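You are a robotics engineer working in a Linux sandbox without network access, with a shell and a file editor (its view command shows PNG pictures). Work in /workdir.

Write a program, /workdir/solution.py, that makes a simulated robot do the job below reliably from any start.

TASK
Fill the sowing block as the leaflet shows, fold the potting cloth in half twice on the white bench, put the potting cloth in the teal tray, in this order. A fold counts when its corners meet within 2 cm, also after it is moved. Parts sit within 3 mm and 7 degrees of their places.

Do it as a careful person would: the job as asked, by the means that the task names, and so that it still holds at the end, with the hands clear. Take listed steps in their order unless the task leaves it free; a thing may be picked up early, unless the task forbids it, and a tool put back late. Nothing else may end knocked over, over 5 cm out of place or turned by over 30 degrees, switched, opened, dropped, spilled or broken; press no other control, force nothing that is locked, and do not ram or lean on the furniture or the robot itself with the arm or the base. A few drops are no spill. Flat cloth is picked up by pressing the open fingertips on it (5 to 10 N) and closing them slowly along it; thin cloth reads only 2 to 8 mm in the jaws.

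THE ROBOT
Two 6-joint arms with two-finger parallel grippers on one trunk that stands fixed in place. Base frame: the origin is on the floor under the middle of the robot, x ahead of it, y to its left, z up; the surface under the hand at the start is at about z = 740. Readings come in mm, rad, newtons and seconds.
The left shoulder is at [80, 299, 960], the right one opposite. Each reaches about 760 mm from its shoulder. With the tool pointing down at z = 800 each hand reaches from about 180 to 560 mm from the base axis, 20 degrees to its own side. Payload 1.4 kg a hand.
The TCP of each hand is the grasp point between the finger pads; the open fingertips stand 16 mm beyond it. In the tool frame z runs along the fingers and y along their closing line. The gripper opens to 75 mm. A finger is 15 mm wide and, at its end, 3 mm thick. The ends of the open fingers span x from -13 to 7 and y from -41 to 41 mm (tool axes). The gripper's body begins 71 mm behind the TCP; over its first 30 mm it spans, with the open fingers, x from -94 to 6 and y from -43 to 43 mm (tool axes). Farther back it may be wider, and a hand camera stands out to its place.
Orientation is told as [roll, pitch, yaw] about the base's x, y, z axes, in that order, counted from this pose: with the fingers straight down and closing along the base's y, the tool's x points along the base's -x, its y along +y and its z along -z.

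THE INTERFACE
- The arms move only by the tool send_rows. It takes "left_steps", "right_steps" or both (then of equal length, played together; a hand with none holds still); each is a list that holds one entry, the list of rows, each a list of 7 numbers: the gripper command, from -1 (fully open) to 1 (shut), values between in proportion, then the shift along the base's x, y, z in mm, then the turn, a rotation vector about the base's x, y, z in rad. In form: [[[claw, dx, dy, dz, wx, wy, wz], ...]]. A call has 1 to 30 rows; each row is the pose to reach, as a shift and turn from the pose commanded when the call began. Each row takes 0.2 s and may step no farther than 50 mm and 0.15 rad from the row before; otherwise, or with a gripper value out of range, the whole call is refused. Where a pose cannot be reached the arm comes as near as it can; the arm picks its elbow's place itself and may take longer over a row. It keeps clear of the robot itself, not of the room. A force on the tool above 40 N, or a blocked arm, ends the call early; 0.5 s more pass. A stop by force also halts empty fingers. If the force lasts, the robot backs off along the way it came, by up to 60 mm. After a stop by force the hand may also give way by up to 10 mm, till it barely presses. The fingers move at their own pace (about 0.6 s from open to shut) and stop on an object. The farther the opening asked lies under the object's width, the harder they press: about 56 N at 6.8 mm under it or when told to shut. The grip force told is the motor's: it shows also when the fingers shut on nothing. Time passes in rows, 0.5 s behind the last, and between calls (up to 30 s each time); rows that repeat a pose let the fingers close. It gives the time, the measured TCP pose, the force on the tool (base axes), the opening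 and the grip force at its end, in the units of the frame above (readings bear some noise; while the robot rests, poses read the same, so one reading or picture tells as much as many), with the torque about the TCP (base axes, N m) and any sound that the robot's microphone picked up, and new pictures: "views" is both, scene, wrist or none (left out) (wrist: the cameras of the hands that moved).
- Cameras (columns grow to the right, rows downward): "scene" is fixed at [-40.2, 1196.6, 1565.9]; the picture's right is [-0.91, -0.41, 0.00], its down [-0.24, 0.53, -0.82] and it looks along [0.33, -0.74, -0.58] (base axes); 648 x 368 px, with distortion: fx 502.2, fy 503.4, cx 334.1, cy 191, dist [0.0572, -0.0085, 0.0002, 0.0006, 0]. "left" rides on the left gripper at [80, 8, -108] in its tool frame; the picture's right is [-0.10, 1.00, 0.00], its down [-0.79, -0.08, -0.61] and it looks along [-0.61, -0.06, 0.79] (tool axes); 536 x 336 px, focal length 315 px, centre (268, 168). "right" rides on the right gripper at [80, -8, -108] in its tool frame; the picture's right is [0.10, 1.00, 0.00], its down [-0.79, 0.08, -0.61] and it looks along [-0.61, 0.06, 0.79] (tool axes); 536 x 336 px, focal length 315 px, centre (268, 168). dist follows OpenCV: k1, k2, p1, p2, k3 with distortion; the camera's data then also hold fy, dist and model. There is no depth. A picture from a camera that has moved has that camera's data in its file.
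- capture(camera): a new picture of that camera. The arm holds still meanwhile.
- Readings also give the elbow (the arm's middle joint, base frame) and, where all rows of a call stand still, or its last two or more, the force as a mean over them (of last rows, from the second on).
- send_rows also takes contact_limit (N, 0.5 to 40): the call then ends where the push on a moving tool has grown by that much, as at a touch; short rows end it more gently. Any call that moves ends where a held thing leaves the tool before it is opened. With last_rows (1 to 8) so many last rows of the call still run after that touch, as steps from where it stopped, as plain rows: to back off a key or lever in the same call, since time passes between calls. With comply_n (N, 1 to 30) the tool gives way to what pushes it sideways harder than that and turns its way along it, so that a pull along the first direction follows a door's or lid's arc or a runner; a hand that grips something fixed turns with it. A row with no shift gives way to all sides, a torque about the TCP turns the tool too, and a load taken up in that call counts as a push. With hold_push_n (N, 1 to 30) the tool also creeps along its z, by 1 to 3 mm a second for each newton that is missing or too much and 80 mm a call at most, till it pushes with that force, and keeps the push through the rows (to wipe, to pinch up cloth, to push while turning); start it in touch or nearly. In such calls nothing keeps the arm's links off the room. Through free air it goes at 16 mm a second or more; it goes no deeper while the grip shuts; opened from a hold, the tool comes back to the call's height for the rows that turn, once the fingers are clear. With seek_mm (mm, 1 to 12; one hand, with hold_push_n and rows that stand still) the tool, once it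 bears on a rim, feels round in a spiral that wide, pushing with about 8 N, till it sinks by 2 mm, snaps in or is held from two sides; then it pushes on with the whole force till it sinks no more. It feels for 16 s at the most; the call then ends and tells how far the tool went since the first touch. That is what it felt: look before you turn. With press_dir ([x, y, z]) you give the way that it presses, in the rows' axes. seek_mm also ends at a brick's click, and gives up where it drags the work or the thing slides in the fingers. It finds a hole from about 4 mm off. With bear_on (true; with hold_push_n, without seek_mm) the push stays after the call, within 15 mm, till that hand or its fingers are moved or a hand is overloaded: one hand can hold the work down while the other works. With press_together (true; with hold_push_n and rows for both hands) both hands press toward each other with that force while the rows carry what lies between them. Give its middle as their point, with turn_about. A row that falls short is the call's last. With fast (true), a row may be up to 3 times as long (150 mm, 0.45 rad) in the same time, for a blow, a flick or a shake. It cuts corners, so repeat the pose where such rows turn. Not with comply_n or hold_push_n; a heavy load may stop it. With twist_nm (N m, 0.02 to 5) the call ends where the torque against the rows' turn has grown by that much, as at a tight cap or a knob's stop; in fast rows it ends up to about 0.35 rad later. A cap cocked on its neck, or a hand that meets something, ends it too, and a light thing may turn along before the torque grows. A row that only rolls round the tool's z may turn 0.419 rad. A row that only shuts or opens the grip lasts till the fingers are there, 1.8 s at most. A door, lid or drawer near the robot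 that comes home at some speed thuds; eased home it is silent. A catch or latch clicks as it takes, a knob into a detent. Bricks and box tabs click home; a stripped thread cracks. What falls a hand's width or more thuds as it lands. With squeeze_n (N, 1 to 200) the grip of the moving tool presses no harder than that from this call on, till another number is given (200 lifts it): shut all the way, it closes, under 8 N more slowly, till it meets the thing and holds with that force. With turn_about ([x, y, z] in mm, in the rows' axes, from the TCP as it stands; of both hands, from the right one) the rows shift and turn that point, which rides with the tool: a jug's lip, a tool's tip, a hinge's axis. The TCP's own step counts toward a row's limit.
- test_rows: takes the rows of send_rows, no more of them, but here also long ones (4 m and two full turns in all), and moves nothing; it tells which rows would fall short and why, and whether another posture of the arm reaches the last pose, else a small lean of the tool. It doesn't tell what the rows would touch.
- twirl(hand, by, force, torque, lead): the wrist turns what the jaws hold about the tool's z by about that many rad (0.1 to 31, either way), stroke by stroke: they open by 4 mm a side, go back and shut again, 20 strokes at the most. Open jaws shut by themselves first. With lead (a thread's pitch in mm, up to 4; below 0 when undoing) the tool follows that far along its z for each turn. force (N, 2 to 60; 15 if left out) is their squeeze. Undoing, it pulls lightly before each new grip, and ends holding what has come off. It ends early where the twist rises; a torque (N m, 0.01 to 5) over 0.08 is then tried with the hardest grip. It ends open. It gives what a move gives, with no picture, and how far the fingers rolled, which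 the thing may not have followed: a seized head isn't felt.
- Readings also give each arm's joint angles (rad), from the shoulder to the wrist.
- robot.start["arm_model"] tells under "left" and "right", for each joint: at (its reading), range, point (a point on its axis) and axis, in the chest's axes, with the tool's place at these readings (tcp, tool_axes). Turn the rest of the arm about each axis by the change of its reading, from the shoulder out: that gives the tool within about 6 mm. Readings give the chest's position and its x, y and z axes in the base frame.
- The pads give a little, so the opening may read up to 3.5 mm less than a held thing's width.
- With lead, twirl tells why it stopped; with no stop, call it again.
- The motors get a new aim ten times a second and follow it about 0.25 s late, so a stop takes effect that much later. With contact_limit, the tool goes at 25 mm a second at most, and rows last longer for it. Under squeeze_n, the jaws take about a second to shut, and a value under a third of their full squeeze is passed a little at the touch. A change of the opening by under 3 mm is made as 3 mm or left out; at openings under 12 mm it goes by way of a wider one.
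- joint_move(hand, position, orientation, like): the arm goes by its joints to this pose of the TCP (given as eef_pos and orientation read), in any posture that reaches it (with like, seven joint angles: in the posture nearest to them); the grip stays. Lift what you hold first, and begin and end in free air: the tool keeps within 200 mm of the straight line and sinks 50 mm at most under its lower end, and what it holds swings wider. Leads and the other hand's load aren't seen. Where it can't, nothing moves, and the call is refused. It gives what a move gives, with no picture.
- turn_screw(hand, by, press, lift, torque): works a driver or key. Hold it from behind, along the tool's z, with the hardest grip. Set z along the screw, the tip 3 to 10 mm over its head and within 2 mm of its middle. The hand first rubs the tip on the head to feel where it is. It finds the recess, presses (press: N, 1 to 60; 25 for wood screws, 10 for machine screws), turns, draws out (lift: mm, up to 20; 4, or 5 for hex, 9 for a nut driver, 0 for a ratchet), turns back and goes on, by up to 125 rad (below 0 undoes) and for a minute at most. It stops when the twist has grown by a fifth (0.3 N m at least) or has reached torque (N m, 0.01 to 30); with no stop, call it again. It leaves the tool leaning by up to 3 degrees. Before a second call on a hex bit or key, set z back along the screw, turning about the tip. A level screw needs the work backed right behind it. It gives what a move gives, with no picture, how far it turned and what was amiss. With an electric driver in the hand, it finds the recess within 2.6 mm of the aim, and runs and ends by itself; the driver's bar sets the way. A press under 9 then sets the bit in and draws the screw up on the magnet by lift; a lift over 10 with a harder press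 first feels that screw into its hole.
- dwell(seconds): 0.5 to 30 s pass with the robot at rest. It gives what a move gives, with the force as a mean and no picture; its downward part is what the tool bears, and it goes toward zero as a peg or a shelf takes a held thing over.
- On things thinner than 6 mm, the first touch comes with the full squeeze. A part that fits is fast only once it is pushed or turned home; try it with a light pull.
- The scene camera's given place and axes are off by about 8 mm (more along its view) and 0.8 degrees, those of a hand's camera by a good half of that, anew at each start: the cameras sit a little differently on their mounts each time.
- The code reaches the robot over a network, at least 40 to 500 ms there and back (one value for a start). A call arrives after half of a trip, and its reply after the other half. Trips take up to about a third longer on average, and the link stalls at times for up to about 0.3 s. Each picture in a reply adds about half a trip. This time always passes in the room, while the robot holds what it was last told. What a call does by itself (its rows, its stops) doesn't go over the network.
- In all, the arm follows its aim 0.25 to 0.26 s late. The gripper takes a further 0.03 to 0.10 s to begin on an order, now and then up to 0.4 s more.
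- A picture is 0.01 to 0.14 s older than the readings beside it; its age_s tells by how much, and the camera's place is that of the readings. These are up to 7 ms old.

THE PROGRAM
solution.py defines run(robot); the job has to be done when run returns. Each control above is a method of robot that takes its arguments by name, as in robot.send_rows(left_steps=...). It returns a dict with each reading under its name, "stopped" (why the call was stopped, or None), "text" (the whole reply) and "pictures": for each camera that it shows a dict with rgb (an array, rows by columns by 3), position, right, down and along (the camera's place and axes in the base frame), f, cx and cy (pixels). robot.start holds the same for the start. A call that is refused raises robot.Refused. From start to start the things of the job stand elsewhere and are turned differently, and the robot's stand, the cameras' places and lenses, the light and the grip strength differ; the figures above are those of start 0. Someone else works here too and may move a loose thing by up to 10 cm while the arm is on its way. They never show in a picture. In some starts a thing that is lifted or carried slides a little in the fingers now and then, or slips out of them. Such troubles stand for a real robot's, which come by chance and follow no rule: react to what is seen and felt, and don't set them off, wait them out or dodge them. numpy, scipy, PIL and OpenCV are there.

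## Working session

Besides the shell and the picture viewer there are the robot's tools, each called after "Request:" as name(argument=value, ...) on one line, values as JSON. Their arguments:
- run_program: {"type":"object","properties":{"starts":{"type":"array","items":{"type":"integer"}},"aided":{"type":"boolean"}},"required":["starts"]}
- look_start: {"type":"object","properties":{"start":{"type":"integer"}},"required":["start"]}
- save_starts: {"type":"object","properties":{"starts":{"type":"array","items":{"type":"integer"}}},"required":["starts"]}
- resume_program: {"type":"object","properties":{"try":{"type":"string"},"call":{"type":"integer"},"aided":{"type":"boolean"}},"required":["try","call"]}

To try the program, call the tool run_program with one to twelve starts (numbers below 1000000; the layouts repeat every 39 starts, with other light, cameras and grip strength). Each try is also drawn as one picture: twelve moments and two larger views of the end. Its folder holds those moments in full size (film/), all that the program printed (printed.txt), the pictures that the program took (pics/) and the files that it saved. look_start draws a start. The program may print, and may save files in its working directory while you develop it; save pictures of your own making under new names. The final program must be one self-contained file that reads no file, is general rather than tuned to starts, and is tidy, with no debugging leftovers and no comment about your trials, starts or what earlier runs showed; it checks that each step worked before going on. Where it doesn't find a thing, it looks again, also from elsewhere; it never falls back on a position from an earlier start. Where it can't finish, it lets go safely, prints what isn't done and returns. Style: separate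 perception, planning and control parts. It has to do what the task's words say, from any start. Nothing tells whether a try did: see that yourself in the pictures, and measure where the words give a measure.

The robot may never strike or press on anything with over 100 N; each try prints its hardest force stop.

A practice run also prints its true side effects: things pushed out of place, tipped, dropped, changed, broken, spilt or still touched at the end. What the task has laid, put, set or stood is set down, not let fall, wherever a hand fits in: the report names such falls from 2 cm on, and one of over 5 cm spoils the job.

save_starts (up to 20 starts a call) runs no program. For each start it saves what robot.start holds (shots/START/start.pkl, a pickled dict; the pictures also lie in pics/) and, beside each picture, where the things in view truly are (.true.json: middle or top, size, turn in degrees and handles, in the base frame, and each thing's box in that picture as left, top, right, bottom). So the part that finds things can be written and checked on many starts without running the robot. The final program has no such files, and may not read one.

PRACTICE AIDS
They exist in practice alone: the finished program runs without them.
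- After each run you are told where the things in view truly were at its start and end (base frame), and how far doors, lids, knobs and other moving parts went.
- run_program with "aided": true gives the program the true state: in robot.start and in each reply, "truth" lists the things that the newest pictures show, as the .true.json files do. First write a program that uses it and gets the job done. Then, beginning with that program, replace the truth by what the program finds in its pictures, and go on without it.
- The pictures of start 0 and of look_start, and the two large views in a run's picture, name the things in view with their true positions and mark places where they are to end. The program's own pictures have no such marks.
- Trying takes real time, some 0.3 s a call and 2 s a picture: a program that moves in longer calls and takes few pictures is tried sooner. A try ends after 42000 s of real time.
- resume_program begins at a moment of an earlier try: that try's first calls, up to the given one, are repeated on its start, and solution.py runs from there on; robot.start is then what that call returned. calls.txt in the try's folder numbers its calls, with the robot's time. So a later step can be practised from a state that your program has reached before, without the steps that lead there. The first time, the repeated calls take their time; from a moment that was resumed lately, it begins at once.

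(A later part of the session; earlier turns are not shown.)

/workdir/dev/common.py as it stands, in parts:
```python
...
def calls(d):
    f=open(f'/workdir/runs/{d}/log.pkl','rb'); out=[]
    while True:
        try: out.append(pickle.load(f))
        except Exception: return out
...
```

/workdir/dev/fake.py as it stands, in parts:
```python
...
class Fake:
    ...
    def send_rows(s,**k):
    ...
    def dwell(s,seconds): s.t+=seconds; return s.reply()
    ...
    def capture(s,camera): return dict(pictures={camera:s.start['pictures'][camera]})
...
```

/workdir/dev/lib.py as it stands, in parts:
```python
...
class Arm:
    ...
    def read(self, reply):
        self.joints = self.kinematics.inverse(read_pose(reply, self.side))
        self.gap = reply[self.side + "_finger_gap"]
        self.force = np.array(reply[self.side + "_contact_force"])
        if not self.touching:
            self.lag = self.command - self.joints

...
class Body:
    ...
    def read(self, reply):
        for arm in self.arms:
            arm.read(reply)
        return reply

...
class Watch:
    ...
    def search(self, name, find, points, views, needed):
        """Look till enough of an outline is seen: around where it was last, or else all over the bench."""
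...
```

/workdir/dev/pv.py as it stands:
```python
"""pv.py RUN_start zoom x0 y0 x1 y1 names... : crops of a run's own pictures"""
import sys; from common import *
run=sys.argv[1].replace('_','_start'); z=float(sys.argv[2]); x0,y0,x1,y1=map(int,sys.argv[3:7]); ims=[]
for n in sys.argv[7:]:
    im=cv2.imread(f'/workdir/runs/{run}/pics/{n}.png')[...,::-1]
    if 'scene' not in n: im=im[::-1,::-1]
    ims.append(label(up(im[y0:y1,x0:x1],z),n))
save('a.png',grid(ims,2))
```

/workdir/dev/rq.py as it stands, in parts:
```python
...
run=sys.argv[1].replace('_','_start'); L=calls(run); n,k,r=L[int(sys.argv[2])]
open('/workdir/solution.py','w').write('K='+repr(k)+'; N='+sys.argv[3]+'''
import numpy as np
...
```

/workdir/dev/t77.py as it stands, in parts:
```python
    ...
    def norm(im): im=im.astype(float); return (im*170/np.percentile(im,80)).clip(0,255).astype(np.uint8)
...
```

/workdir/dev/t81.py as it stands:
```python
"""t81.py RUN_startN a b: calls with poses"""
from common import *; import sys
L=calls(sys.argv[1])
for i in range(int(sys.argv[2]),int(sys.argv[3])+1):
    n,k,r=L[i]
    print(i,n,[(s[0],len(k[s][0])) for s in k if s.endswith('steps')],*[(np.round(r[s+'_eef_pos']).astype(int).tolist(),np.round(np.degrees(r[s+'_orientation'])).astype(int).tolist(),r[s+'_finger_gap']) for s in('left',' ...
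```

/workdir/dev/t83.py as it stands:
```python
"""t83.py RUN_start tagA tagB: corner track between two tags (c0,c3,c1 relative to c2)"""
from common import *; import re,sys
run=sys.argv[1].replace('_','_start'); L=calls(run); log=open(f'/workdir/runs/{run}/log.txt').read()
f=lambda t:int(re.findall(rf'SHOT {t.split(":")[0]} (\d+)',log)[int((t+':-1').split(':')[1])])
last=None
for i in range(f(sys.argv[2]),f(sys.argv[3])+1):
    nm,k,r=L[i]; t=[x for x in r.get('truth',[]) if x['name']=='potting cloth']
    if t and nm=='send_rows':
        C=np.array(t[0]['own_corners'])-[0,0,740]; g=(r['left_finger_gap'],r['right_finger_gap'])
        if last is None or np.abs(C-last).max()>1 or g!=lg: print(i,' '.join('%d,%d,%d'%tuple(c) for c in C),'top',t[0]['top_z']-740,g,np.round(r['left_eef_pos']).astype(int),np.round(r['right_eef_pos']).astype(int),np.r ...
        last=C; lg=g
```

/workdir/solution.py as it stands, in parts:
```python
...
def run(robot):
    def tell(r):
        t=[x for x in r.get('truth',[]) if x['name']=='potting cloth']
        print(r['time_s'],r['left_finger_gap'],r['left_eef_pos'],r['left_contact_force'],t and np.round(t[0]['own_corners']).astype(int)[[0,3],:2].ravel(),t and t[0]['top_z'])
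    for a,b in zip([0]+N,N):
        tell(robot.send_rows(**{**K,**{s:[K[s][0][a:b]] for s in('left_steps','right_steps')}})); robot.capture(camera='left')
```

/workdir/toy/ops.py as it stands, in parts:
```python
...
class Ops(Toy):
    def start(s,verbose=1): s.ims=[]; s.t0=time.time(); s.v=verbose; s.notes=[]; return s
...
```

```bash
cd /workdir/dev; cat > t88.py <<'E'
"""haul: gap and c0-c2 (packet axes) call by call"""
from common import *; import re,sys,glob
for R in sys.argv[1].split(','):
  for d in sorted(glob.glob(f'/workdir/runs/{R}_start*'),key=lambda d:int(d.split('start')[-1])):
    log=open(d+'/log.txt').read(); m=re.search(r'SHOT beak (\d+).*?SHOT tray (\d+)',log,re.S)
    if not m: continue
    L=calls(d.split('/')[-1]); out=[]; first=None; h=re.findall(r'\] haul (\S+) \[(.*)\]',log[:m.start()])[-1]; v=h[1].split(', ')
    for n,k,r in L[int(m[1]):int(m[2])]:
        t=[x for x in r.get('truth',[]) if x['name']=='potting cloth']
        if not t or 'right_finger_gap' not in r or (n!='send_rows' and first is not None): continue
        C=np.array(t[0]['own_corners']); z=C[0]-C[2]; first=z if first is None else first
        out.append('%.1f:%.0f'%(r['right_finger_gap'],np.linalg.norm((z-first)[:2])))
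        if r['right_finger_gap']>15 and len(out)>3: break
    print(R,d.split('start')[-1].ljust(3),'tilt',v[5],'lean',v[7],'|',' '.join(out[1:]))
E
python3 t88.py 067,068; cat t77.py | head -30
```

```text
067 2   tilt 26 lean 40 | 2.3:0 2.3:2 30.4:1
067 11  tilt 22 lean 38 | 2.6:0 2.6:6 29.6:6
067 12  tilt 29 lean 39 | 3.2:0 2.9:4 3.0:3 30.0:3
067 13  tilt 24 lean 39 | 2.8:1 2.5:4 2.6:4 29.6:4
067 16  tilt 16 lean 40 | 0.0:0 24.8:1 25.1:1
067 23  tilt 26 lean 40 | 2.9:0 2.5:4 2.5:4 29.5:4
067 55  tilt 16 lean 37 | 3.0:0 2.8:3 3.0:3 30.0:3
067 94  tilt 14 lean 38 | 2.6:0 2.6:3 2.6:3 30.4:4
067 133 tilt 10 lean 38 | 3.5:0 3.2:2 3.2:2 30.2:2
067 172 tilt 15 lean 39 | 3.8:0 2.3:2 2.3:2 30.4:2
067 211 tilt 17 lean 39 | 2.0:0 2.0:3 2.0:3 30.0:3
067 250 tilt 15 lean 39 | 2.1:0 1.8:1 1.8:2 29.9:2
068 0   tilt 23 lean 40 | 4.8:0 2.9:1 2.7:1 2.8:4 21.8:4
068 1   tilt 24 lean 40 | 3.1:1 3.1:1 2.9:1 3.0:1 22.0:1
068 3   tilt 25 lean 39 | 3.5:0 3.5:0 3.2:0 3.5:3 22.4:3
068 5   tilt 19 lean 39 | 9.5:7 2.9:18 2.6:20 2.8:30 21.7:29
068 8   tilt 20 lean 38 | 4.6:1 3.0:1 3.0:1 3.0:3 22.1:3
068 9   tilt 11 lean 39 | 4.3:0 2.9:1 2.9:1 2.9:3 21.8:3
068 15  tilt 5 lean 40 | 3.1:1 3.1:1 3.1:1 3.1:2 22.0:2
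068 17  tilt 13 lean 40 | 2.6:0 1.4:0 1.4:2 1.4:4 22.3:4
068 18  tilt 7 lean 38 | 4.2:3 2.8:2 2.5:2 2.5:7 21.5:7
068 19  tilt 14 lean 38 | 4.6:1 3.0:1 2.9:1 2.9:4 21.9:4
068 21  tilt 5 lean 40 | 4.1:7 4.1:7 3.7:6 4.1:7 22.1:7
"""t77.py run_start,... : right wrist at gripped and in, and the last look into the tray"""
from common import *; import re,sys
ims=[]
for run in sys.argv[1].split(','):
    run=run.replace('_','_start'); log=open(f'/workdir/runs/{run}/log.txt').read(); L=calls(run)
    def norm(im): im=im.astype(float); return (im*170/np.percentile(im,80)).clip(0,255).astype(np.uint8)
    for tag in('gripped','in'):
        n=int(re.findall(rf'SHOT {tag} (\d+)',log)[-1]); ims.append(label(norm(L[n+2][2]['pictures']['right']['rgb'][::-1,::-1][96:,68:468]),run[:3]+' '+run[9:]+' '+tag))
    n=int(re.findall(r'SHOT tray (\d+)',log)[-1]); mid=np.array([x for x in L[n][2]['truth'] if x['name']=='potting cloth'][0]['centre'])
    p=[x[2]['pictures']['right'] for x in L[:n] if 'right' in x[2].get('pictures',{})][-1]
    d=mid-p['position']; z=d@p['along']; u,v=p['cx']+p['f']*(d@p['right'])/z,p['cy']+p['f']*(d@p['down'])/z; s=p['f']*160/z
    ims.append(norm(cv2.warpAffine(p['rgb'],np.array([[-s/200,0,u+s],[0,-s/200,v+s*.6]]),(400,240),flags=cv2.WARP_INVERSE_MAP|cv2.INTER_CUBIC)))
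save('a.png',grid(ims,3))
```

```bash
cd /workdir/dev; cut -c1-260 cals.py | grep -v "^CAL\[" | head -30; grep -c "^CAL" cals.py; ls *.sh; ls *.py | tr '\n' ' '; cat ../src/70_survey.py | head -75
```

```text
CALS={(324, 226, 964, 268, -51, 964): (12, [[0.2941, 0.9558, 0.0, 675.7391], [-0.9558, 0.2941, 0.0, 299.5935], [0.0, 0.0, 1.0, 768.0], [0.0, 0.0, 0.0, 1.0]], {'left': ([6.390179, -1.257031, 3.69523, 0.000664, -0.010443, 0.006995, 0.005134, 0.001948, 0.000793, 
def begin(robot):
    robot=Recorder(robot); W=Workplace(robot); st=robot.start; here=np.array(st['left_eef_pos']+st['right_eef_pos'])
    c=[v for k,v in CALS.items() if np.abs(here-k).max()<2]
    if c:
        W.number,B,rigs=c[0]; W.block=np.array(B)
        for a in W.body.arms:
            a.rig.errors,m=map(np.array,rigs[a.side]); a.rig.mount=pose_of(m[:3,3],rot(rotvec(m[:3,:3])))
        W.views=[]
    else: W.views=W.survey(); W.number=None
    pickle.dump(dict(block=W.block,rigs={a.side:(a.rig.errors,a.rig.mount) for a in W.body.arms}),open('cal.pkl','wb'))
    return robot,W
1
build.sh
dry.sh
lg.sh
st.sh
tr.sh
_kin_part.py cals.py cb.py ch.py ci.py cj.py ck.py cl.py clothlib.py cm.py cm_left.py cm_mirror.py common.py cw.py cx.py cy.py cz.py devhead.py devrun.py e1.py e2.py e3.py e4.py e5.py e6.py e7.py ed.py errmodel.py explib.py explib2.py fake.py fitblock.py fitfinger.py fitprof.py kin.py lib.py mkcal.py mkgaps.py mkreplay.py off.py p1.py p2.py pic.py pv.py rp.py rq.py shots.py show.py sp.py t1.py t10.py t11.py t12.py t13.py t14.py t15.py t16.py t17.py t18.py t19.py t2.py t20.py t21.py t22.py t23.py t24.py t25.py t26.py t27.py t28.py t29.py t3.py t30.py t31.py t32.py t33.py t34.py t35.py t36.py t37.py t38.py t4.py t40.py t41.py t42.py t43.py t44.py t45.py t46.py t47.py t48.py t49.py t5.py t50.py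 t51.py t52.py t53.py t54.py t55.py t56.py t57.py t58.py t59.py t6.py t60.py t61.py t63.py t64.py t7.py t70.py t71.py t72.py t73.py t74.py t75.py t76.py t77.py t8.py t80.py t81.py t82.py t83.py t84.py t85.py t86.py t87.py t88.py t9.py tags.py tt.py v1.py x1.py x2.py x3.py x4.py x5.py x6.py x7.py x8.py y1.py 

# ======================================================================================================
# The job
# ======================================================================================================

class Workplace:
    """What is known of the things on the bench, and the looking that keeps it up to date."""

    def __init__(self, robot):
        self.body = Body(robot)
        self.left, self.right = self.body.arms
        self.lookouts = {arm: Lookouts(arm.rig) for arm in self.body.arms}
        self.block, self.places, self.seated = None, {}, []
        self.first_views = [View(robot.start["pictures"][arm.side], arm.rig, arm.joints, arm.gap) for arm in self.body.arms]

    def park(self, arm):
        side = np.sign(arm.kinematics.base[1])
        self.body.travel(arm, arm.kinematics.inverse(tool_pose([270, side * 520, 980], side * 0.5, 0.1)))

    def look_from(self, arm, joints, gap=0.0):
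        self.body.travel(arm, joints, None if arm.load else gap)
        return self.body.look(arm)

    def fit_mounts(self):
        for arm, view in zip(self.body.arms, self.first_views):
            others = iter(self.lookouts[arm].covering(np.array([[400, arm.kinematics.base[1], BENCH]]), Hand.OPEN, 3))
            while not arm.rig.fit_mount(view):
                joints = next(others, None)
                if joints is None:
                    raise Failure(f"the {arm.side} camera does not show its fingers")
                view = self.look_from(arm, joints, Hand.OPEN)

    def sight_block(self, view):
        """The empty block in a picture of a camera that may be some degrees off; None if it is not there."""
        def fits():
            if self.block is not None:
                yield align([(view, view.free)], Block.outline, self.block, spread_of(25, 4 * DEG), (9, 6, 4, 3, 2, 1.5))
                yaws = heading(self.block[:3, 0]) + np.arange(-12, 13, 3) * DEG
                for pitch in (0, 4, -4, 8, -8):
                    view.place(pitch * DEG)
                    yield find_block(view, lambda pose: view.free, self.block[:2, 3], 60, yaws)
            for pitch in (0, 5, -5):
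                view.place(pitch * DEG)
                yield find_block(view, lambda pose: view.free, np.array([590, 330]), 240, np.arange(0, 180, 4) * DEG, (0, np.pi))

        return next((fit for fit in fits() if fit.support > 0.72 and fit.count > 200), None)

    def survey(self):
        """Find the block and calibrate both arms on it; gives the left camera's pictures."""
        self.fit_mounts()
        sightings, views = [], []

        def note(view):
            views.append(view)
            fit = self.sight_block(view)
            if fit is not None:
                sightings.append(Sighting(view, fit, sightings[-1].stay if sightings else 0))
                self.block, misses = calibrate(sightings)
                if misses[-1] > 7 and len(sightings) > 1:
                    sightings[-1].stay += 1
                    self.block, misses = calibrate(sightings)
                say('block',round(fit.support,2),fit.count,'stay',sightings[-1].stay,'misses',misses.round(1))  # DEV

        self.park(self.right)
        area = grid_of(np.arange(450, 760, 40), np.arange(120, 600, 40), [Block.TOP])
        for joints in self.lookouts[self.left].covering(area, 0.0, 5):
            if self.block is None:
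                note(self.look_from(self.left, joints))
        if self.block is None:
            raise Failure("the sowing block was not found")
        for arm in self.body.arms:
            taken = [arm.joints]
            while (missing := 7 - sum(sighting.rig is arm.rig for sighting in sightings)) > 0:
                if len(taken) > 20:
```

```bash
cd /workdir/dev; cat > t89.py <<'E'
"""best shift of the top pair"""
import subprocess,sys,re,numpy as np
D={'fold':[],'tray':[]}
for R in sys.argv[1].split(','):
    for l in subprocess.run(['python3','sp.py',R,'fold,tray'],capture_output=True,text=True).stdout.split('\n'):
        for tag,a,b,c in re.findall(r'(fold|tray) \d+/\d+ (\S+) (\S+) (\S+)',l):
            P=np.array([x.split(',') for x in(a,b,c,'0,0,0')],float)
            if np.abs(P).max()<25: D[tag].append(P)
np.set_printoptions(precision=1,suppress=True,linewidth=150)
for tag,P in D.items():
    P=np.array(P); print(tag,len(P),P.mean(0)[:3].ravel(),P.std(0)[:3].ravel())
    for dy in(0,2,4):
        row=[]
        for dx in(2,0,-2,-4,-6,-8):
            Q=P.copy(); Q[:,:2,:2]+=[dx,dy]; s=np.linalg.norm(Q[:,:,None]-Q[:,None],axis=3).max((1,2)); row.append('%.1f/%.1f'%(s.mean(),s.max()))
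        print('  dy',dy,*row)
E
python3 t89.py 067,068
```

```text
fold 23 [ 1.4 -1.1 11.3  5.8 -6.3  9.2 -3.  -3.  -1.9] [4.  3.7 2.3 4.4 3.3 3.  1.8 1.9 0.3]
  dy 0 17.3/28.2 16.4/26.3 15.7/25.3 15.3/24.5 15.3/23.9 15.6/23.4
  dy 2 17.3/27.6 16.4/25.7 15.7/24.5 15.4/23.7 15.5/23.0 15.8/22.5
  dy 4 17.5/27.1 16.7/25.2 16.1/23.9 15.9/23.0 15.9/22.3 16.2/22.6
tray 22 [-0.1  2.5 12.8  5.3 -5.5  9.4 -3.5 -2.7 -2. ] [2.5 3.1 2.1 3.3 3.3 3.4 1.3 1.9 0.2]
  dy 0 17.8/22.3 17.1/21.1 16.8/21.0 16.7/21.0 16.8/21.7 17.2/22.6
  dy 2 18.2/21.8 17.6/21.2 17.3/21.5 17.2/21.9 17.4/22.6 17.8/23.8
  dy 4 18.9/22.2 18.4/22.3 18.2/22.6 18.1/23.1 18.2/24.0 18.6/25.1
```

```bash
cd /workdir/dev; grep -E "SHOT (tray|patted)" ../runs/067_start16/log.txt | cut -c1-120; python3 t83.py 067_16 tray patted | cut -c1-140
```

```text
[320 501s] SHOT tray 320 414,-395,17 428,-392,5 419,-390,6 423,-383,20 top 31 g 30.2 0.0
[335 518s] SHOT patted 335 414,-395,17 428,-392,5 419,-390,6 423,-381,18 top 31 g 30.2 5.9
321 414,-395,17 428,-392,5 419,-390,6 423,-383,20 top 31.0 (30.2, 5.9) [270 518 982] [ 425 -402  875] [-1.  0.  0.] [ 2. -2. -0.]
325 414,-394,14 428,-392,5 419,-390,6 423,-381,19 top 31.0 (30.2, 5.9) [270 518 982] [ 425 -400  772] [ 0. -1. -0.] [-0.  1. -0.]
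326 414,-394,8 428,-392,5 419,-391,5 423,-378,11 top 31.0 (30.2, 5.9) [270 518 982] [ 425 -399  766] [2. 0. 0.] [0. 0. 0.]
327 414,-394,6 428,-392,4 419,-391,5 423,-378,7 top 31.0 (30.2, 5.9) [270 518 982] [ 424 -399  762] [0. 0. 0.] [2. 0. 9.]
332 415,-394,8 429,-392,5 420,-391,5 425,-378,10 top 31.0 (30.2, 5.9) [270 518 982] [ 426 -400  767] [ 1. -0. -0.] [ 5. -2. -2.]
333 414,-395,17 428,-392,5 419,-390,6 423,-381,18 top 31.0 (30.2, 5.9) [270 518 982] [ 425 -397  863] [-0.  1. -1.] [ 0. -0. -0.]
```

```bash
cd /workdir/dev; python3 t81.py 067_start16 324 334 | cut -c1-170; cat > ../solution.py <<'E'
import numpy as np
def run(robot):
    def tell(tag,r):
        t=[x for x in r.get('truth',[]) if x['name']=='potting cloth']
        print(tag,r['right_eef_pos'],r['right_contact_force'],t and (np.round(t[0]['own_corners'],1)-[400,-400,740]).round(1).tolist())
    g=1-2*6/75
    def move(z,n=4): return robot.send_rows(right_steps=[[[g,0,0,z*min(1,(k+1)/n),0,0,0] for k in range(n+2)]],views='wrist')
    tell('pressed',robot.dwell(seconds=30)); tell('up',move(70)); tell('rest',robot.dwell(seconds=20)); tell('down',move(-70,8)); tell('harder',move(-50)); robot.dwell(seconds=5); tell('up',move(120,8))
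E
```

```text
324 capture []
325 send_rows [('r', 5)] ([270, 518, 982], [0, -6, 29], 30.2) ([425, -400, 772], [0, -5, -9], 5.9)
326 send_rows [('r', 2)] ([270, 518, 982], [0, -6, 29], 30.2) ([425, -399, 766], [0, -5, -9], 5.9)
327 send_rows [('r', 7)] ([270, 518, 982], [0, -6, 29], 30.2) ([424, -399, 762], [0, -5, -9], 5.9)
328 dwell [] ([270, 518, 982], [0, -6, 29], 30.2) ([424, -399, 762], [0, -5, -9], 5.9)
329 capture []
330 capture []
331 capture []
332 send_rows [('r', 5)] ([270, 518, 982], [0, -6, 29], 30.2) ([426, -400, 767], [0, -5, -9], 5.9)
333 send_rows [('r', 7)] ([270, 518, 982], [0, -6, 29], 30.2) ([425, -397, 863], [0, -5, -9], 5.9)
334 dwell [] ([270, 518, 982], [0, -6, 29], 30.2) ([426, -398, 863], [0, -5, -9], 5.9)
```

Request:
resume_program(try="067_start16", call=327, aided=true)

```text
start 16: the program ran to its end; ended at 578 s after 7 calls; force stops 0; side effects: none; picture: runs/072_start16/film.png
truly, at the start (base frame, mm): sowing block middle [499.0, 247.0, 754.0], turned -96.0 degrees; red seed tube middle [197.0, 170.0, 769.0], turned -68.0 degrees; yellow seed tube middle [308.0, 392.0, 769.0], turned 50.0 degrees; blue seed tube middle [356.0, 390.0, 769.0], turned -172.0 degrees; green seed tube middle [210.0, 452.0, 769.0], turned -107.0 degrees; purple seed tube middle [184.0, 294.0, 769.0], turned -54.0 degrees; soil tamper middle [307.0, 143.0, 775.0], turned 129.0 degrees; dust blower middle [359.0, 301.0, 782.0], turned -43.0 degrees; leaf brush middle [221.0, 356.0, 781.0], turned 102.0 degrees; dropper bottle middle [277.0, 293.0, 780.0], turned -9.0 degrees; seedling dibber middle [312.0, 219.0, 784.0], turned -116.0 degrees; potting cloth middle [379.0, -95.0, 741.0], its own corners [[187.0, 54.0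, 742.0], [221.0, -268.0, 741.0], [562.0, -238.0, 741.0], [528.0, 84.0, 741.0]], 100% lying open; white bench top [498.0, -50.0, 740.0], turned -90.0 degrees; teal tray top [497.0, -458.0, 744.0], turned -101.0 degrees
truly, at the end (base frame, mm): sowing block middle [499.0, 247.0, 754.0], turned -96.0 degrees; red seed tube middle [197.0, 170.0, 769.0], turned -68.0 degrees; yellow seed tube middle [308.0, 392.0, 769.0], turned 50.0 degrees; blue seed tube middle [356.0, 390.0, 769.0], turned -172.0 degrees; green seed tube middle [210.0, 452.0, 769.0], turned -107.0 degrees; purple seed tube middle [184.0, 294.0, 769.0], turned -54.0 degrees; soil tamper middle [307.0, 143.0, 775.0], turned 129.0 degrees; dust blower middle [359.0, 301.0, 782.0], turned -43.0 degrees; leaf brush middle [221.0, 356.0, 781.0], turned 102.0 degrees; dropper bottle middle [277.0, 293.0, 780.0], turned -9.0 degrees; seedling dibber middle [312.0, 219.0, 784.0], turned -116.0 degrees; potting cloth middle [488.0, -468.0, 749.0], its own corners [[405.0, -394.0, 756.0], [420.0, -390.0, 745.0], [411.0, -389.0, 746.0], [414.0, -379.0, 758.0]], 27% lying open; white bench top [498.0, -50.0, 740.0], turned -90.0 degrees; teal tray top [497.0, -458.0, 744.0], turned -101.0 degrees; teal tray middle [497.0, -458.0, 752.0], turned -101.0 degrees; potted olive haworthia middle [763.0, -485.0, 787.0], turned -88.0 degrees
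pressed [422.9, -398.9, 762.2] [0.7, -0.3, 8.7] [[13.0, 7.0, 7.0], [27.0, 9.0, 4.0], [18.0, 10.0, 5.0], [22.0, 23.0, 8.0]]
up [408.5, -395.0, 809.6] [-0.2, -0.8, -0.2] [[4.0, 6.0, 17.0], [20.0, 10.0, 5.0], [10.0, 11.0, 6.0], [14.0, 21.0, 18.0]]
rest [408.7, -395.0, 809.9] [-0.1, -0.2, -0.7] [[4.0, 6.0, 17.0], [20.0, 10.0, 5.0], [10.0, 11.0, 6.0], [14.0, 21.0, 18.0]]
down [412.5, -395.0, 761.1] [-1.2, -0.2, 8.8] [[4.0, 7.0, 6.0], [20.0, 10.0, 4.0], [10.0, 11.0, 4.0], [14.0, 24.0, 7.0]]
harder [413.3, -396.0, 754.7] [-2.9, 0.9, 30.4] [[4.0, 7.0, 5.0], [20.0, 10.0, 4.0], [11.0, 11.0, 4.0], [14.0, 24.0, 6.0]]
up [410.1, -394.0, 810.3] [-0.6, -0.6, -0.9] [[5.0, 6.0, 16.0], [20.0, 10.0, 5.0], [11.0, 11.0, 6.0], [14.0, 21.0, 18.0]]
```

```bash
cd /workdir/dev; python3 - <<'E'
from common import *
L=calls('068_start5'); k=L[607][1]; R=np.array(k['right_steps'][0]); print({a:b for a,b in k.items() if a!='right_steps'}); print(np.round(R[[0,4,9,-1]],3))
back=[[*r[:1],*(r[1:]-R[-1,1:])] for r in R[8::-1]]+[[1-2*42/75,*(-R[-1,1:])]]*3
open('/workdir/solution.py','w').write('K='+repr(k)+'\nB='+repr(np.array(back).tolist())+'''
import numpy as np
def run(robot):
    def tell(tag,r):
        t=[x for x in r.get('truth',[]) if x['name']=='potting cloth']; robot.capture(camera='right')
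        print(tag,r['right_finger_gap'],r['right_eef_pos'],r['stopped'],t and (np.array(t[0]['own_corners'])-[0,0,740]).round().astype(int).tolist())
    tell('gentle',robot.dwell(seconds=.5)); tell('open',robot.send_rows(right_steps=[B],views='none')); tell('again',robot.send_rows(**K))
''')
E
```

```text
{'views': 'none', 'squeeze_n': 5}
[[-8.0000e-03  3.0500e-01  9.1800e-01 -1.3110e+00  0.0000e+00 -0.0000e+00
   0.0000e+00]
 [ 4.4000e-01  1.5270e+00  4.5910e+00 -6.5530e+00  0.0000e+00 -0.0000e+00
   0.0000e+00]
 [ 1.0000e+00  3.0540e+00  9.1820e+00 -1.3105e+01  0.0000e+00 -0.0000e+00
   0.0000e+00]
 [ 1.0000e+00  3.0540e+00  9.1820e+00 -1.3105e+01  0.0000e+00 -0.0000e+00
   0.0000e+00]]
```

Request:
resume_program(try="068_start5", call=607, aided=true)

```text
start 5: the program ran to its end; ended at 1090 s after 6 calls; force stops 0; side effects: potting cloth is still touched; picture: runs/073_start5/film.png
truly, at the start (base frame, mm): sowing block middle [552.0, 247.0, 754.0], turned -92.0 degrees; red seed tube middle [434.0, 128.0, 769.0], turned 61.0 degrees; yellow seed tube middle [655.0, 185.0, 769.0], turned 112.0 degrees; blue seed tube middle [374.0, 401.0, 769.0], turned 175.0 degrees; green seed tube middle [414.0, 239.0, 769.0], turned 2.0 degrees; purple seed tube middle [431.0, 354.0, 769.0], turned 33.0 degrees; soil tamper middle [368.0, 122.0, 775.0], turned 123.0 degrees; dust blower middle [323.0, 227.0, 782.0], turned -148.0 degrees; leaf brush middle [313.0, 382.0, 781.0], turned 122.0 degrees; dropper bottle middle [304.0, 125.0, 780.0], turned -137.0 degrees; seedling dibber middle [524.0, 418.0, 784.0], turned -65.0 degrees; potting cloth middle [533.0, -92.0, 741.0], its own corners [[353.0, 71.0, 742.0], [362.0, -252.0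, 741.0], [705.0, -248.0, 741.0], [695.0, 75.0, 741.0]], 100% lying open; white bench top [598.0, -50.0, 740.0], turned -90.0 degrees; teal tray top [561.0, -403.0, 744.0], turned -100.0 degrees
truly, at the end (base frame, mm): sowing block middle [552.0, 247.0, 754.0], turned -92.0 degrees; red seed tube middle [587.0, 348.0, 779.0], turned 131.0 degrees; yellow seed tube middle [585.0, 297.0, 779.0], turned -177.0 degrees; blue seed tube middle [583.0, 245.0, 779.0], turned 152.0 degrees; green seed tube middle [581.0, 195.0, 779.0], turned 10.0 degrees; purple seed tube middle [579.0, 143.0, 779.0], turned 8.0 degrees; soil tamper middle [527.0, 350.0, 785.0], turned -173.0 degrees; dust blower middle [525.0, 299.0, 792.0], turned -133.0 degrees; leaf brush middle [523.0, 248.0, 791.0], turned 17.0 degrees; dropper bottle middle [521.0, 197.0, 790.0], turned 166.0 degrees; seedling dibber middle [517.0, 147.0, 794.0], turned -137.0 degrees; potting cloth middle [586.0, -149.0, 745.0], its own corners [[527.0, -58.0, 754.0], [534.0, -54.0, 741.0], [533.0, -51.0, 743.0], [539.0, -51.0, 753.0]], 26% lying open; white bench top [598.0, -50.0, 740.0], turned -90.0 degrees; teal tray top [561.0, -403.0, 744.0], turned -100.0 degrees; teal tray middle [561.0, -403.0, 752.0], turned -100.0 degrees; potted blunt-leaved haworthia middle [878.0, -390.0, 778.0], turned -95.0 degrees
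gentle 9.5 [564.5, -222.7, 760.7] None [[527, -59, 14], [534, -54, 1], [533, -51, 3], [539, -51, 13]]
open 42.0 [559.3, -227.8, 768.6] None [[527, -57, 14], [534, -54, 1], [533, -51, 3], [539, -51, 13]]
again 9.7 [563.2, -223.4, 759.0] None [[527, -58, 14], [534, -54, 1], [533, -51, 3], [539, -51, 13]]
```

```bash
cd /workdir/dev; python3 pv.py 073_5 1.8 60 90 480 336 $(ls ../runs/073_start5/pics | grep png | sed 's/.png//')
```

```text
(no output)
```

View /workdir/view/a.png

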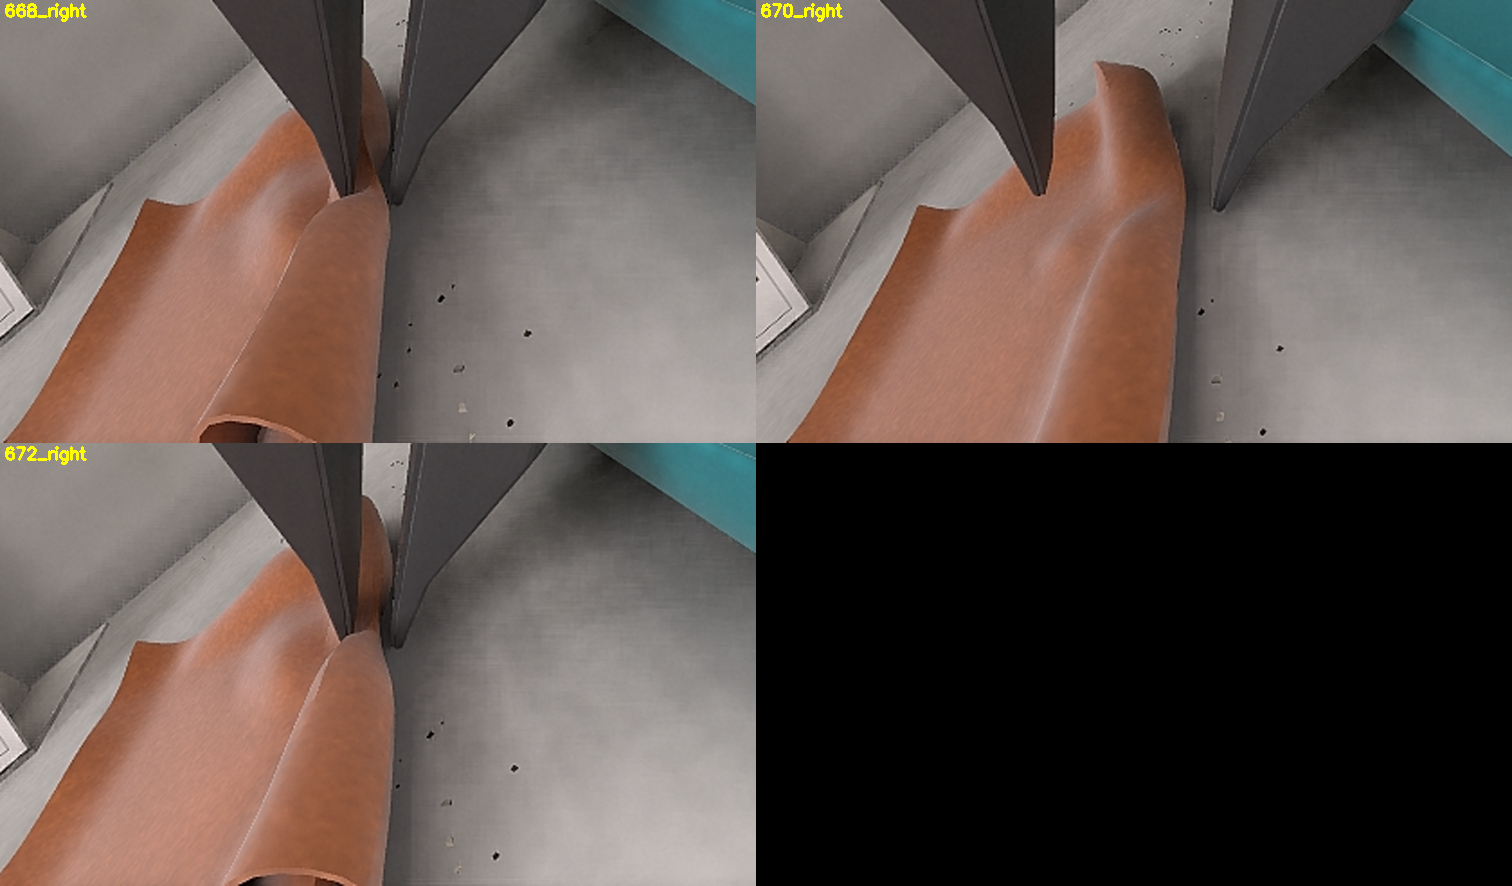

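```bash
cd /workdir/dev; python3 - <<'E'
from common import *
L=calls('068_start5'); K=[L[i][1] for i in(609,610,611,612)]
open('/workdir/solution.py','w').write('K='+repr(K)+'''
import numpy as np
def run(robot):
    def tell(tag,r):
        t=[x for x in r.get('truth',[]) if x['name']=='potting cloth']; C=np.array(t[0]['own_corners'])
        print(tag,r['right_finger_gap'],r['right_eef_pos'],r['stopped'],(C-C[2]).round().astype(int).tolist())
    for k in K: tell('',robot.send_rows(**k)); robot.capture(camera='right')
''')
E
```

```text
(no output)
```

Request:
resume_program(try="068_start5", call=607, aided=true)

```text
start 5: the program ran to its end; ended at 1094 s after 8 calls; force stops 0; side effects: none; picture: runs/074_start5/film.png
truly, at the start (base frame, mm): sowing block middle [552.0, 247.0, 754.0], turned -92.0 degrees; red seed tube middle [434.0, 128.0, 769.0], turned 61.0 degrees; yellow seed tube middle [655.0, 185.0, 769.0], turned 112.0 degrees; blue seed tube middle [374.0, 401.0, 769.0], turned 175.0 degrees; green seed tube middle [414.0, 239.0, 769.0], turned 2.0 degrees; purple seed tube middle [431.0, 354.0, 769.0], turned 33.0 degrees; soil tamper middle [368.0, 122.0, 775.0], turned 123.0 degrees; dust blower middle [323.0, 227.0, 782.0], turned -148.0 degrees; leaf brush middle [313.0, 382.0, 781.0], turned 122.0 degrees; dropper bottle middle [304.0, 125.0, 780.0], turned -137.0 degrees; seedling dibber middle [524.0, 418.0, 784.0], turned -65.0 degrees; potting cloth middle [533.0, -92.0, 741.0], its own corners [[353.0, 71.0, 742.0], [362.0, -252.0, 741.0], [705.0, -248.0, 741.0], [695.0, 75.0, 741.0]], 100% lying open; white bench top [598.0, -50.0, 740.0], turned -90.0 degrees; teal tray top [561.0, -403.0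, 744.0], turned -100.0 degrees
truly, at the end (base frame, mm): sowing block middle [552.0, 247.0, 754.0], turned -92.0 degrees; red seed tube middle [587.0, 348.0, 779.0], turned 131.0 degrees; yellow seed tube middle [585.0, 297.0, 779.0], turned -177.0 degrees; blue seed tube middle [583.0, 245.0, 779.0], turned 152.0 degrees; green seed tube middle [581.0, 195.0, 779.0], turned 10.0 degrees; purple seed tube middle [579.0, 143.0, 779.0], turned 8.0 degrees; soil tamper middle [527.0, 350.0, 785.0], turned -173.0 degrees; dust blower middle [525.0, 299.0, 792.0], turned -133.0 degrees; leaf brush middle [523.0, 248.0, 791.0], turned 17.0 degrees; seedling dibber middle [517.0, 147.0, 794.0], turned -137.0 degrees; potting cloth middle [556.0, -407.0, 749.0], its own corners [[469.0, -337.0, 756.0], [493.0, -322.0, 745.0], [491.0, -317.0, 747.0], [495.0, -315.0, 757.0]], 27% lying open; teal tray top [561.0, -403.0, 744.0], turned -100.0 degrees; teal tray middle [561.0, -403.0, 752.0], turned -100.0 degrees; potted olive haworthia middle [863.0, -485.0, 787.0], turned -88.0 degrees; potted sparse haworthia middle [878.0, -580.0, 782.0], turned -81.0 degrees; potted blunt-leaved haworthia middle [878.0, -390.0, 778.0], turned -95.0 degrees
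 2.8 [554.8, -242.6, 819.8] None [[-15, -16, 12], [2, -4, -2], [0, 0, 0], [7, 0, 10]]
 2.8 [547.3, -477.6, 775.9] None [[-22, -20, 10], [2, -5, -2], [0, 0, 0], [4, 2, 10]]
 21.8 [547.8, -477.5, 776.1] None [[-22, -19, 9], [2, -5, -2], [0, 0, 0], [4, 2, 10]]
 21.8 [533.1, -487.5, 887.1] None [[-22, -20, 9], [2, -5, -2], [0, 0, 0], [4, 2, 10]]
```

```bash
cd /workdir/dev; cat > rh.py <<'E'
"""rh.py dx dy reopen: haul of 068/5 with the hand shifted in the packet's axes"""
from common import *; import sys
L=calls('068_start5'); k=L[607][1]; R=np.array(k['right_steps'][0]); dx,dy,re_=map(float,sys.argv[1:4]); g=1-2*42/75
back=[[*r[:1],*(r[1:]-R[-1,1:])] for r in R[8::-1]]+[[g,*(-R[-1,1:])]]*3
d=dx*np.array([.316,.949,0])+dy*np.array([-.949,.316,0]); side=[[g,*(d*a+[0,0,z]),0,0,0] for a,z in((0,10),(1,10),(1,10),(1,5),(1,0),(1,0))]
K=[dict(right_steps=[np.array(x).tolist()],views='none') for x in([back] if re_ else [])+[side]]+[L[i][1] for i in(607,608,609,610,611,612)]
open('/workdir/solution.py','w').write('K='+repr(K)+'''
import numpy as np
def run(robot):
    def tell(tag,r):
        t=[x for x in r.get('truth',[]) if x['name']=='potting cloth']; C=np.array(t[0]['own_corners'])
        print(tag,r['right_finger_gap'],r['right_eef_pos'],r['stopped'],(C-C[2]).round().astype(int)[[0,3]].tolist())
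    for k in K[:-1]: tell('',robot.send_rows(**k)); robot.capture(camera='right')
''')
E
python3 rh.py -7 0 1
```

```text
(no output)
```

Request:
resume_program(try="068_start5", call=607, aided=true)

```text
start 5: the program ran to its end; ended at 1102 s after 14 calls; force stops 0; side effects: potting cloth is still touched; picture: runs/075_start5/film.png
truly, at the start (base frame, mm): sowing block middle [552.0, 247.0, 754.0], turned -92.0 degrees; red seed tube middle [434.0, 128.0, 769.0], turned 61.0 degrees; yellow seed tube middle [655.0, 185.0, 769.0], turned 112.0 degrees; blue seed tube middle [374.0, 401.0, 769.0], turned 175.0 degrees; green seed tube middle [414.0, 239.0, 769.0], turned 2.0 degrees; purple seed tube middle [431.0, 354.0, 769.0], turned 33.0 degrees; soil tamper middle [368.0, 122.0, 775.0], turned 123.0 degrees; dust blower middle [323.0, 227.0, 782.0], turned -148.0 degrees; leaf brush middle [313.0, 382.0, 781.0], turned 122.0 degrees; dropper bottle middle [304.0, 125.0, 780.0], turned -137.0 degrees; seedling dibber middle [524.0, 418.0, 784.0], turned -65.0 degrees; potting cloth middle [533.0, -92.0, 741.0], its own corners [[353.0, 71.0, 742.0], [362.0, -252.0, 741.0], [705.0, -248.0, 741.0], [695.0, 75.0, 741.0]], 100% lying open; white bench top [598.0, -50.0, 740.0], turned -90.0 degrees; teal tray top [561.0, -403.0, 744.0], turned -100.0 degrees
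truly, at the end (base frame, mm): sowing block middle [552.0, 247.0, 754.0], turned -92.0 degrees; red seed tube middle [587.0, 348.0, 779.0], turned 131.0 degrees; yellow seed tube middle [585.0, 297.0, 779.0], turned -177.0 degrees; blue seed tube middle [583.0, 245.0, 779.0], turned 152.0 degrees; green seed tube middle [581.0, 195.0, 779.0], turned 10.0 degrees; purple seed tube middle [579.0, 143.0, 779.0], turned 8.0 degrees; soil tamper middle [527.0, 350.0, 785.0], turned -173.0 degrees; dust blower middle [525.0, 299.0, 792.0], turned -133.0 degrees; leaf brush middle [523.0, 248.0, 791.0], turned 17.0 degrees; dropper bottle middle [521.0, 197.0, 790.0], turned 166.0 degrees; seedling dibber middle [517.0, 147.0, 794.0], turned -137.0 degrees; potting cloth middle [551.0, -409.0, 749.0], its own corners [[467.0, -340.0, 756.0], [486.0, -325.0, 745.0], [484.0, -320.0, 747.0], [489.0, -318.0, 757.0]], 27% lying open; teal tray top [561.0, -403.0, 744.0], turned -100.0 degrees; teal tray middle [561.0, -403.0, 752.0], turned -100.0 degrees; potted olive haworthia middle [863.0, -485.0, 787.0], turned -88.0 degrees; potted blunt-leaved haworthia middle [878.0, -390.0, 778.0], turned -95.0 degrees
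 42.1 [560.3, -227.5, 768.7] None [[-6, -6, 11], [6, 0, 10]]
 42.2 [555.9, -237.9, 770.3] None [[-6, -6, 11], [6, 0, 10]]
 2.3 [564.7, -228.7, 763.0] None [[-15, -18, 10], [6, -1, 10]]
 2.3 [564.6, -228.6, 762.9] None [[-15, -18, 10], [6, -1, 10]]
 2.0 [550.2, -247.8, 818.1] None [[-15, -17, 11], [6, 0, 10]]
 2.0 [546.0, -483.1, 778.4] None [[-18, -23, 9], [5, 2, 10]]
 22.0 [545.7, -483.9, 778.1] None [[-17, -20, 9], [5, 2, 10]]
```

```bash
cd /workdir/dev; python3 rh.py -6 0 0
```

```text
(no output)
```

Request:
resume_program(try="068_start5", call=606, aided=true)

```text
start 5: the program ran to its end; ended at 1096 s after 12 calls; force stops 0; side effects: none; picture: runs/076_start5/film.png
truly, at the start (base frame, mm): sowing block middle [552.0, 247.0, 754.0], turned -92.0 degrees; red seed tube middle [434.0, 128.0, 769.0], turned 61.0 degrees; yellow seed tube middle [655.0, 185.0, 769.0], turned 112.0 degrees; blue seed tube middle [374.0, 401.0, 769.0], turned 175.0 degrees; green seed tube middle [414.0, 239.0, 769.0], turned 2.0 degrees; purple seed tube middle [431.0, 354.0, 769.0], turned 33.0 degrees; soil tamper middle [368.0, 122.0, 775.0], turned 123.0 degrees; dust blower middle [323.0, 227.0, 782.0], turned -148.0 degrees; leaf brush middle [313.0, 382.0, 781.0], turned 122.0 degrees; dropper bottle middle [304.0, 125.0, 780.0], turned -137.0 degrees; seedling dibber middle [524.0, 418.0, 784.0], turned -65.0 degrees; potting cloth middle [533.0, -92.0, 741.0], its own corners [[353.0, 71.0, 742.0], [362.0, -252.0, 741.0], [705.0, -248.0, 741.0], [695.0, 75.0, 741.0]], 100% lying open; white bench top [598.0, -50.0, 740.0], turned -90.0 degrees; teal tray top [561.0, -403.0, 744.0], turned -100.0 degrees
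truly, at the end (base frame, mm): sowing block middle [552.0, 247.0, 754.0], turned -92.0 degrees; red seed tube middle [587.0, 348.0, 779.0], turned 131.0 degrees; yellow seed tube middle [585.0, 297.0, 779.0], turned -177.0 degrees; blue seed tube middle [583.0, 245.0, 779.0], turned 152.0 degrees; green seed tube middle [581.0, 195.0, 779.0], turned 10.0 degrees; purple seed tube middle [579.0, 143.0, 779.0], turned 8.0 degrees; soil tamper middle [527.0, 350.0, 785.0], turned -173.0 degrees; dust blower middle [525.0, 299.0, 792.0], turned -133.0 degrees; leaf brush middle [523.0, 248.0, 791.0], turned 17.0 degrees; dropper bottle middle [521.0, 197.0, 790.0], turned 166.0 degrees; seedling dibber middle [517.0, 147.0, 794.0], turned -137.0 degrees; potting cloth middle [552.0, -402.0, 749.0], its own corners [[477.0, -317.0, 758.0], [481.0, -323.0, 745.0], [480.0, -318.0, 747.0], [485.0, -316.0, 757.0]], 27% lying open; white bench top [598.0, -50.0, 740.0], turned -90.0 degrees; teal tray top [561.0, -403.0, 744.0], turned -100.0 degrees; teal tray middle [561.0, -403.0, 752.0], turned -100.0 degrees; potted olive haworthia middle [863.0, -485.0, 787.0], turned -88.0 degrees
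 42.9 [555.7, -237.5, 769.7] None [[-2, -2, 10], [6, 0, 10]]
 2.4 [564.1, -228.0, 761.2] None [[-2, -2, 10], [6, 0, 10]]
 1.4 [563.9, -227.1, 762.0] None [[-2, -2, 10], [6, 0, 10]]
 1.3 [550.9, -247.8, 818.0] None [[-1, 0, 10], [6, 1, 10]]
 1.3 [545.0, -481.8, 776.6] None [[-3, 1, 11], [5, 2, 10]]
 22.3 [545.4, -482.2, 776.2] None [[-3, 1, 11], [5, 2, 10]]
```

```bash
cd /workdir/dev; grep -A17 "def haul" src_067/78_fold.py | cut -c1-170; python3 t81.py 067_start12 $(grep -o "SHOT beak [0-9]*" ../runs/067_start12/log.txt | cut -d' ' -f3 | awk '{print $1-5, $1+3}') | cut -c1-150; python3 pv.py 076_5 1.8 60 90 480 336 $(ls ../runs/076_start5/pics | grep png | sed 's/.png//' | head -4)
```

```text
    def haul(self, haul):
        """Tells whether the hand got to take the packet."""
        arm, tools = self.workplace.right, haul.tools(haul.values)
        if not self.hover({arm: tools[:haul.ON]}, [haul.GAP]):
            return False
        on, shut = tools[[haul.ON, haul.SHUT]]
        self.body.follow(arm, [shifted(on, 5 * UP)], 10, rest=1)
        self.body.settle(arm, shifted(on, 5 * UP), Hand.TIP * UP, 1.5, 2)
        self.body.follow(arm, [on], 5, touching=True)
        closing = nudged(on, np.outer(np.linspace(0.1, 1, 10), twist_between(on, shut)))
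        SHOT('beak')  # DEV
        self.body.play({arm: arm.rig.joints_for(closing)}, {arm: 0.0}, rest=4, touching=True, squeeze_n=5)
        say('  gentle',arm.gap)  # DEV
        self.body.grip(arm, 0.0)
        SHOT('gripped')  # DEV
        if arm.gap < self.HOLDING:
            self.let_go([arm])
            return False
265 dwell [] ([264, 519, 978], [0, -5, 28], 29.9) ([626, -249, 798], [42, -20, -16], 41.7)
266 capture []
267 send_rows [('r', 5)] ([264, 519, 978], [0, -5, 28], 29.9) ([626, -230, 767], [42, -20, -16], 41.7)
268 send_rows [('r', 2)] ([264, 519, 978], [0, -5, 28], 29.9) ([625, -229, 763], [41, -20, -16], 41.7)
269 dwell [] ([264, 519, 978], [0, -5, 28], 29.9) ([625, -229, 763], [41, -20, -16], 41.7)
270 capture []
271 capture []
272 capture []
273 send_rows [('r', 14)] ([264, 519, 978], [0, -5, 28], 29.9) ([628, -219, 753], [42, -21, -16], 4.4)
```

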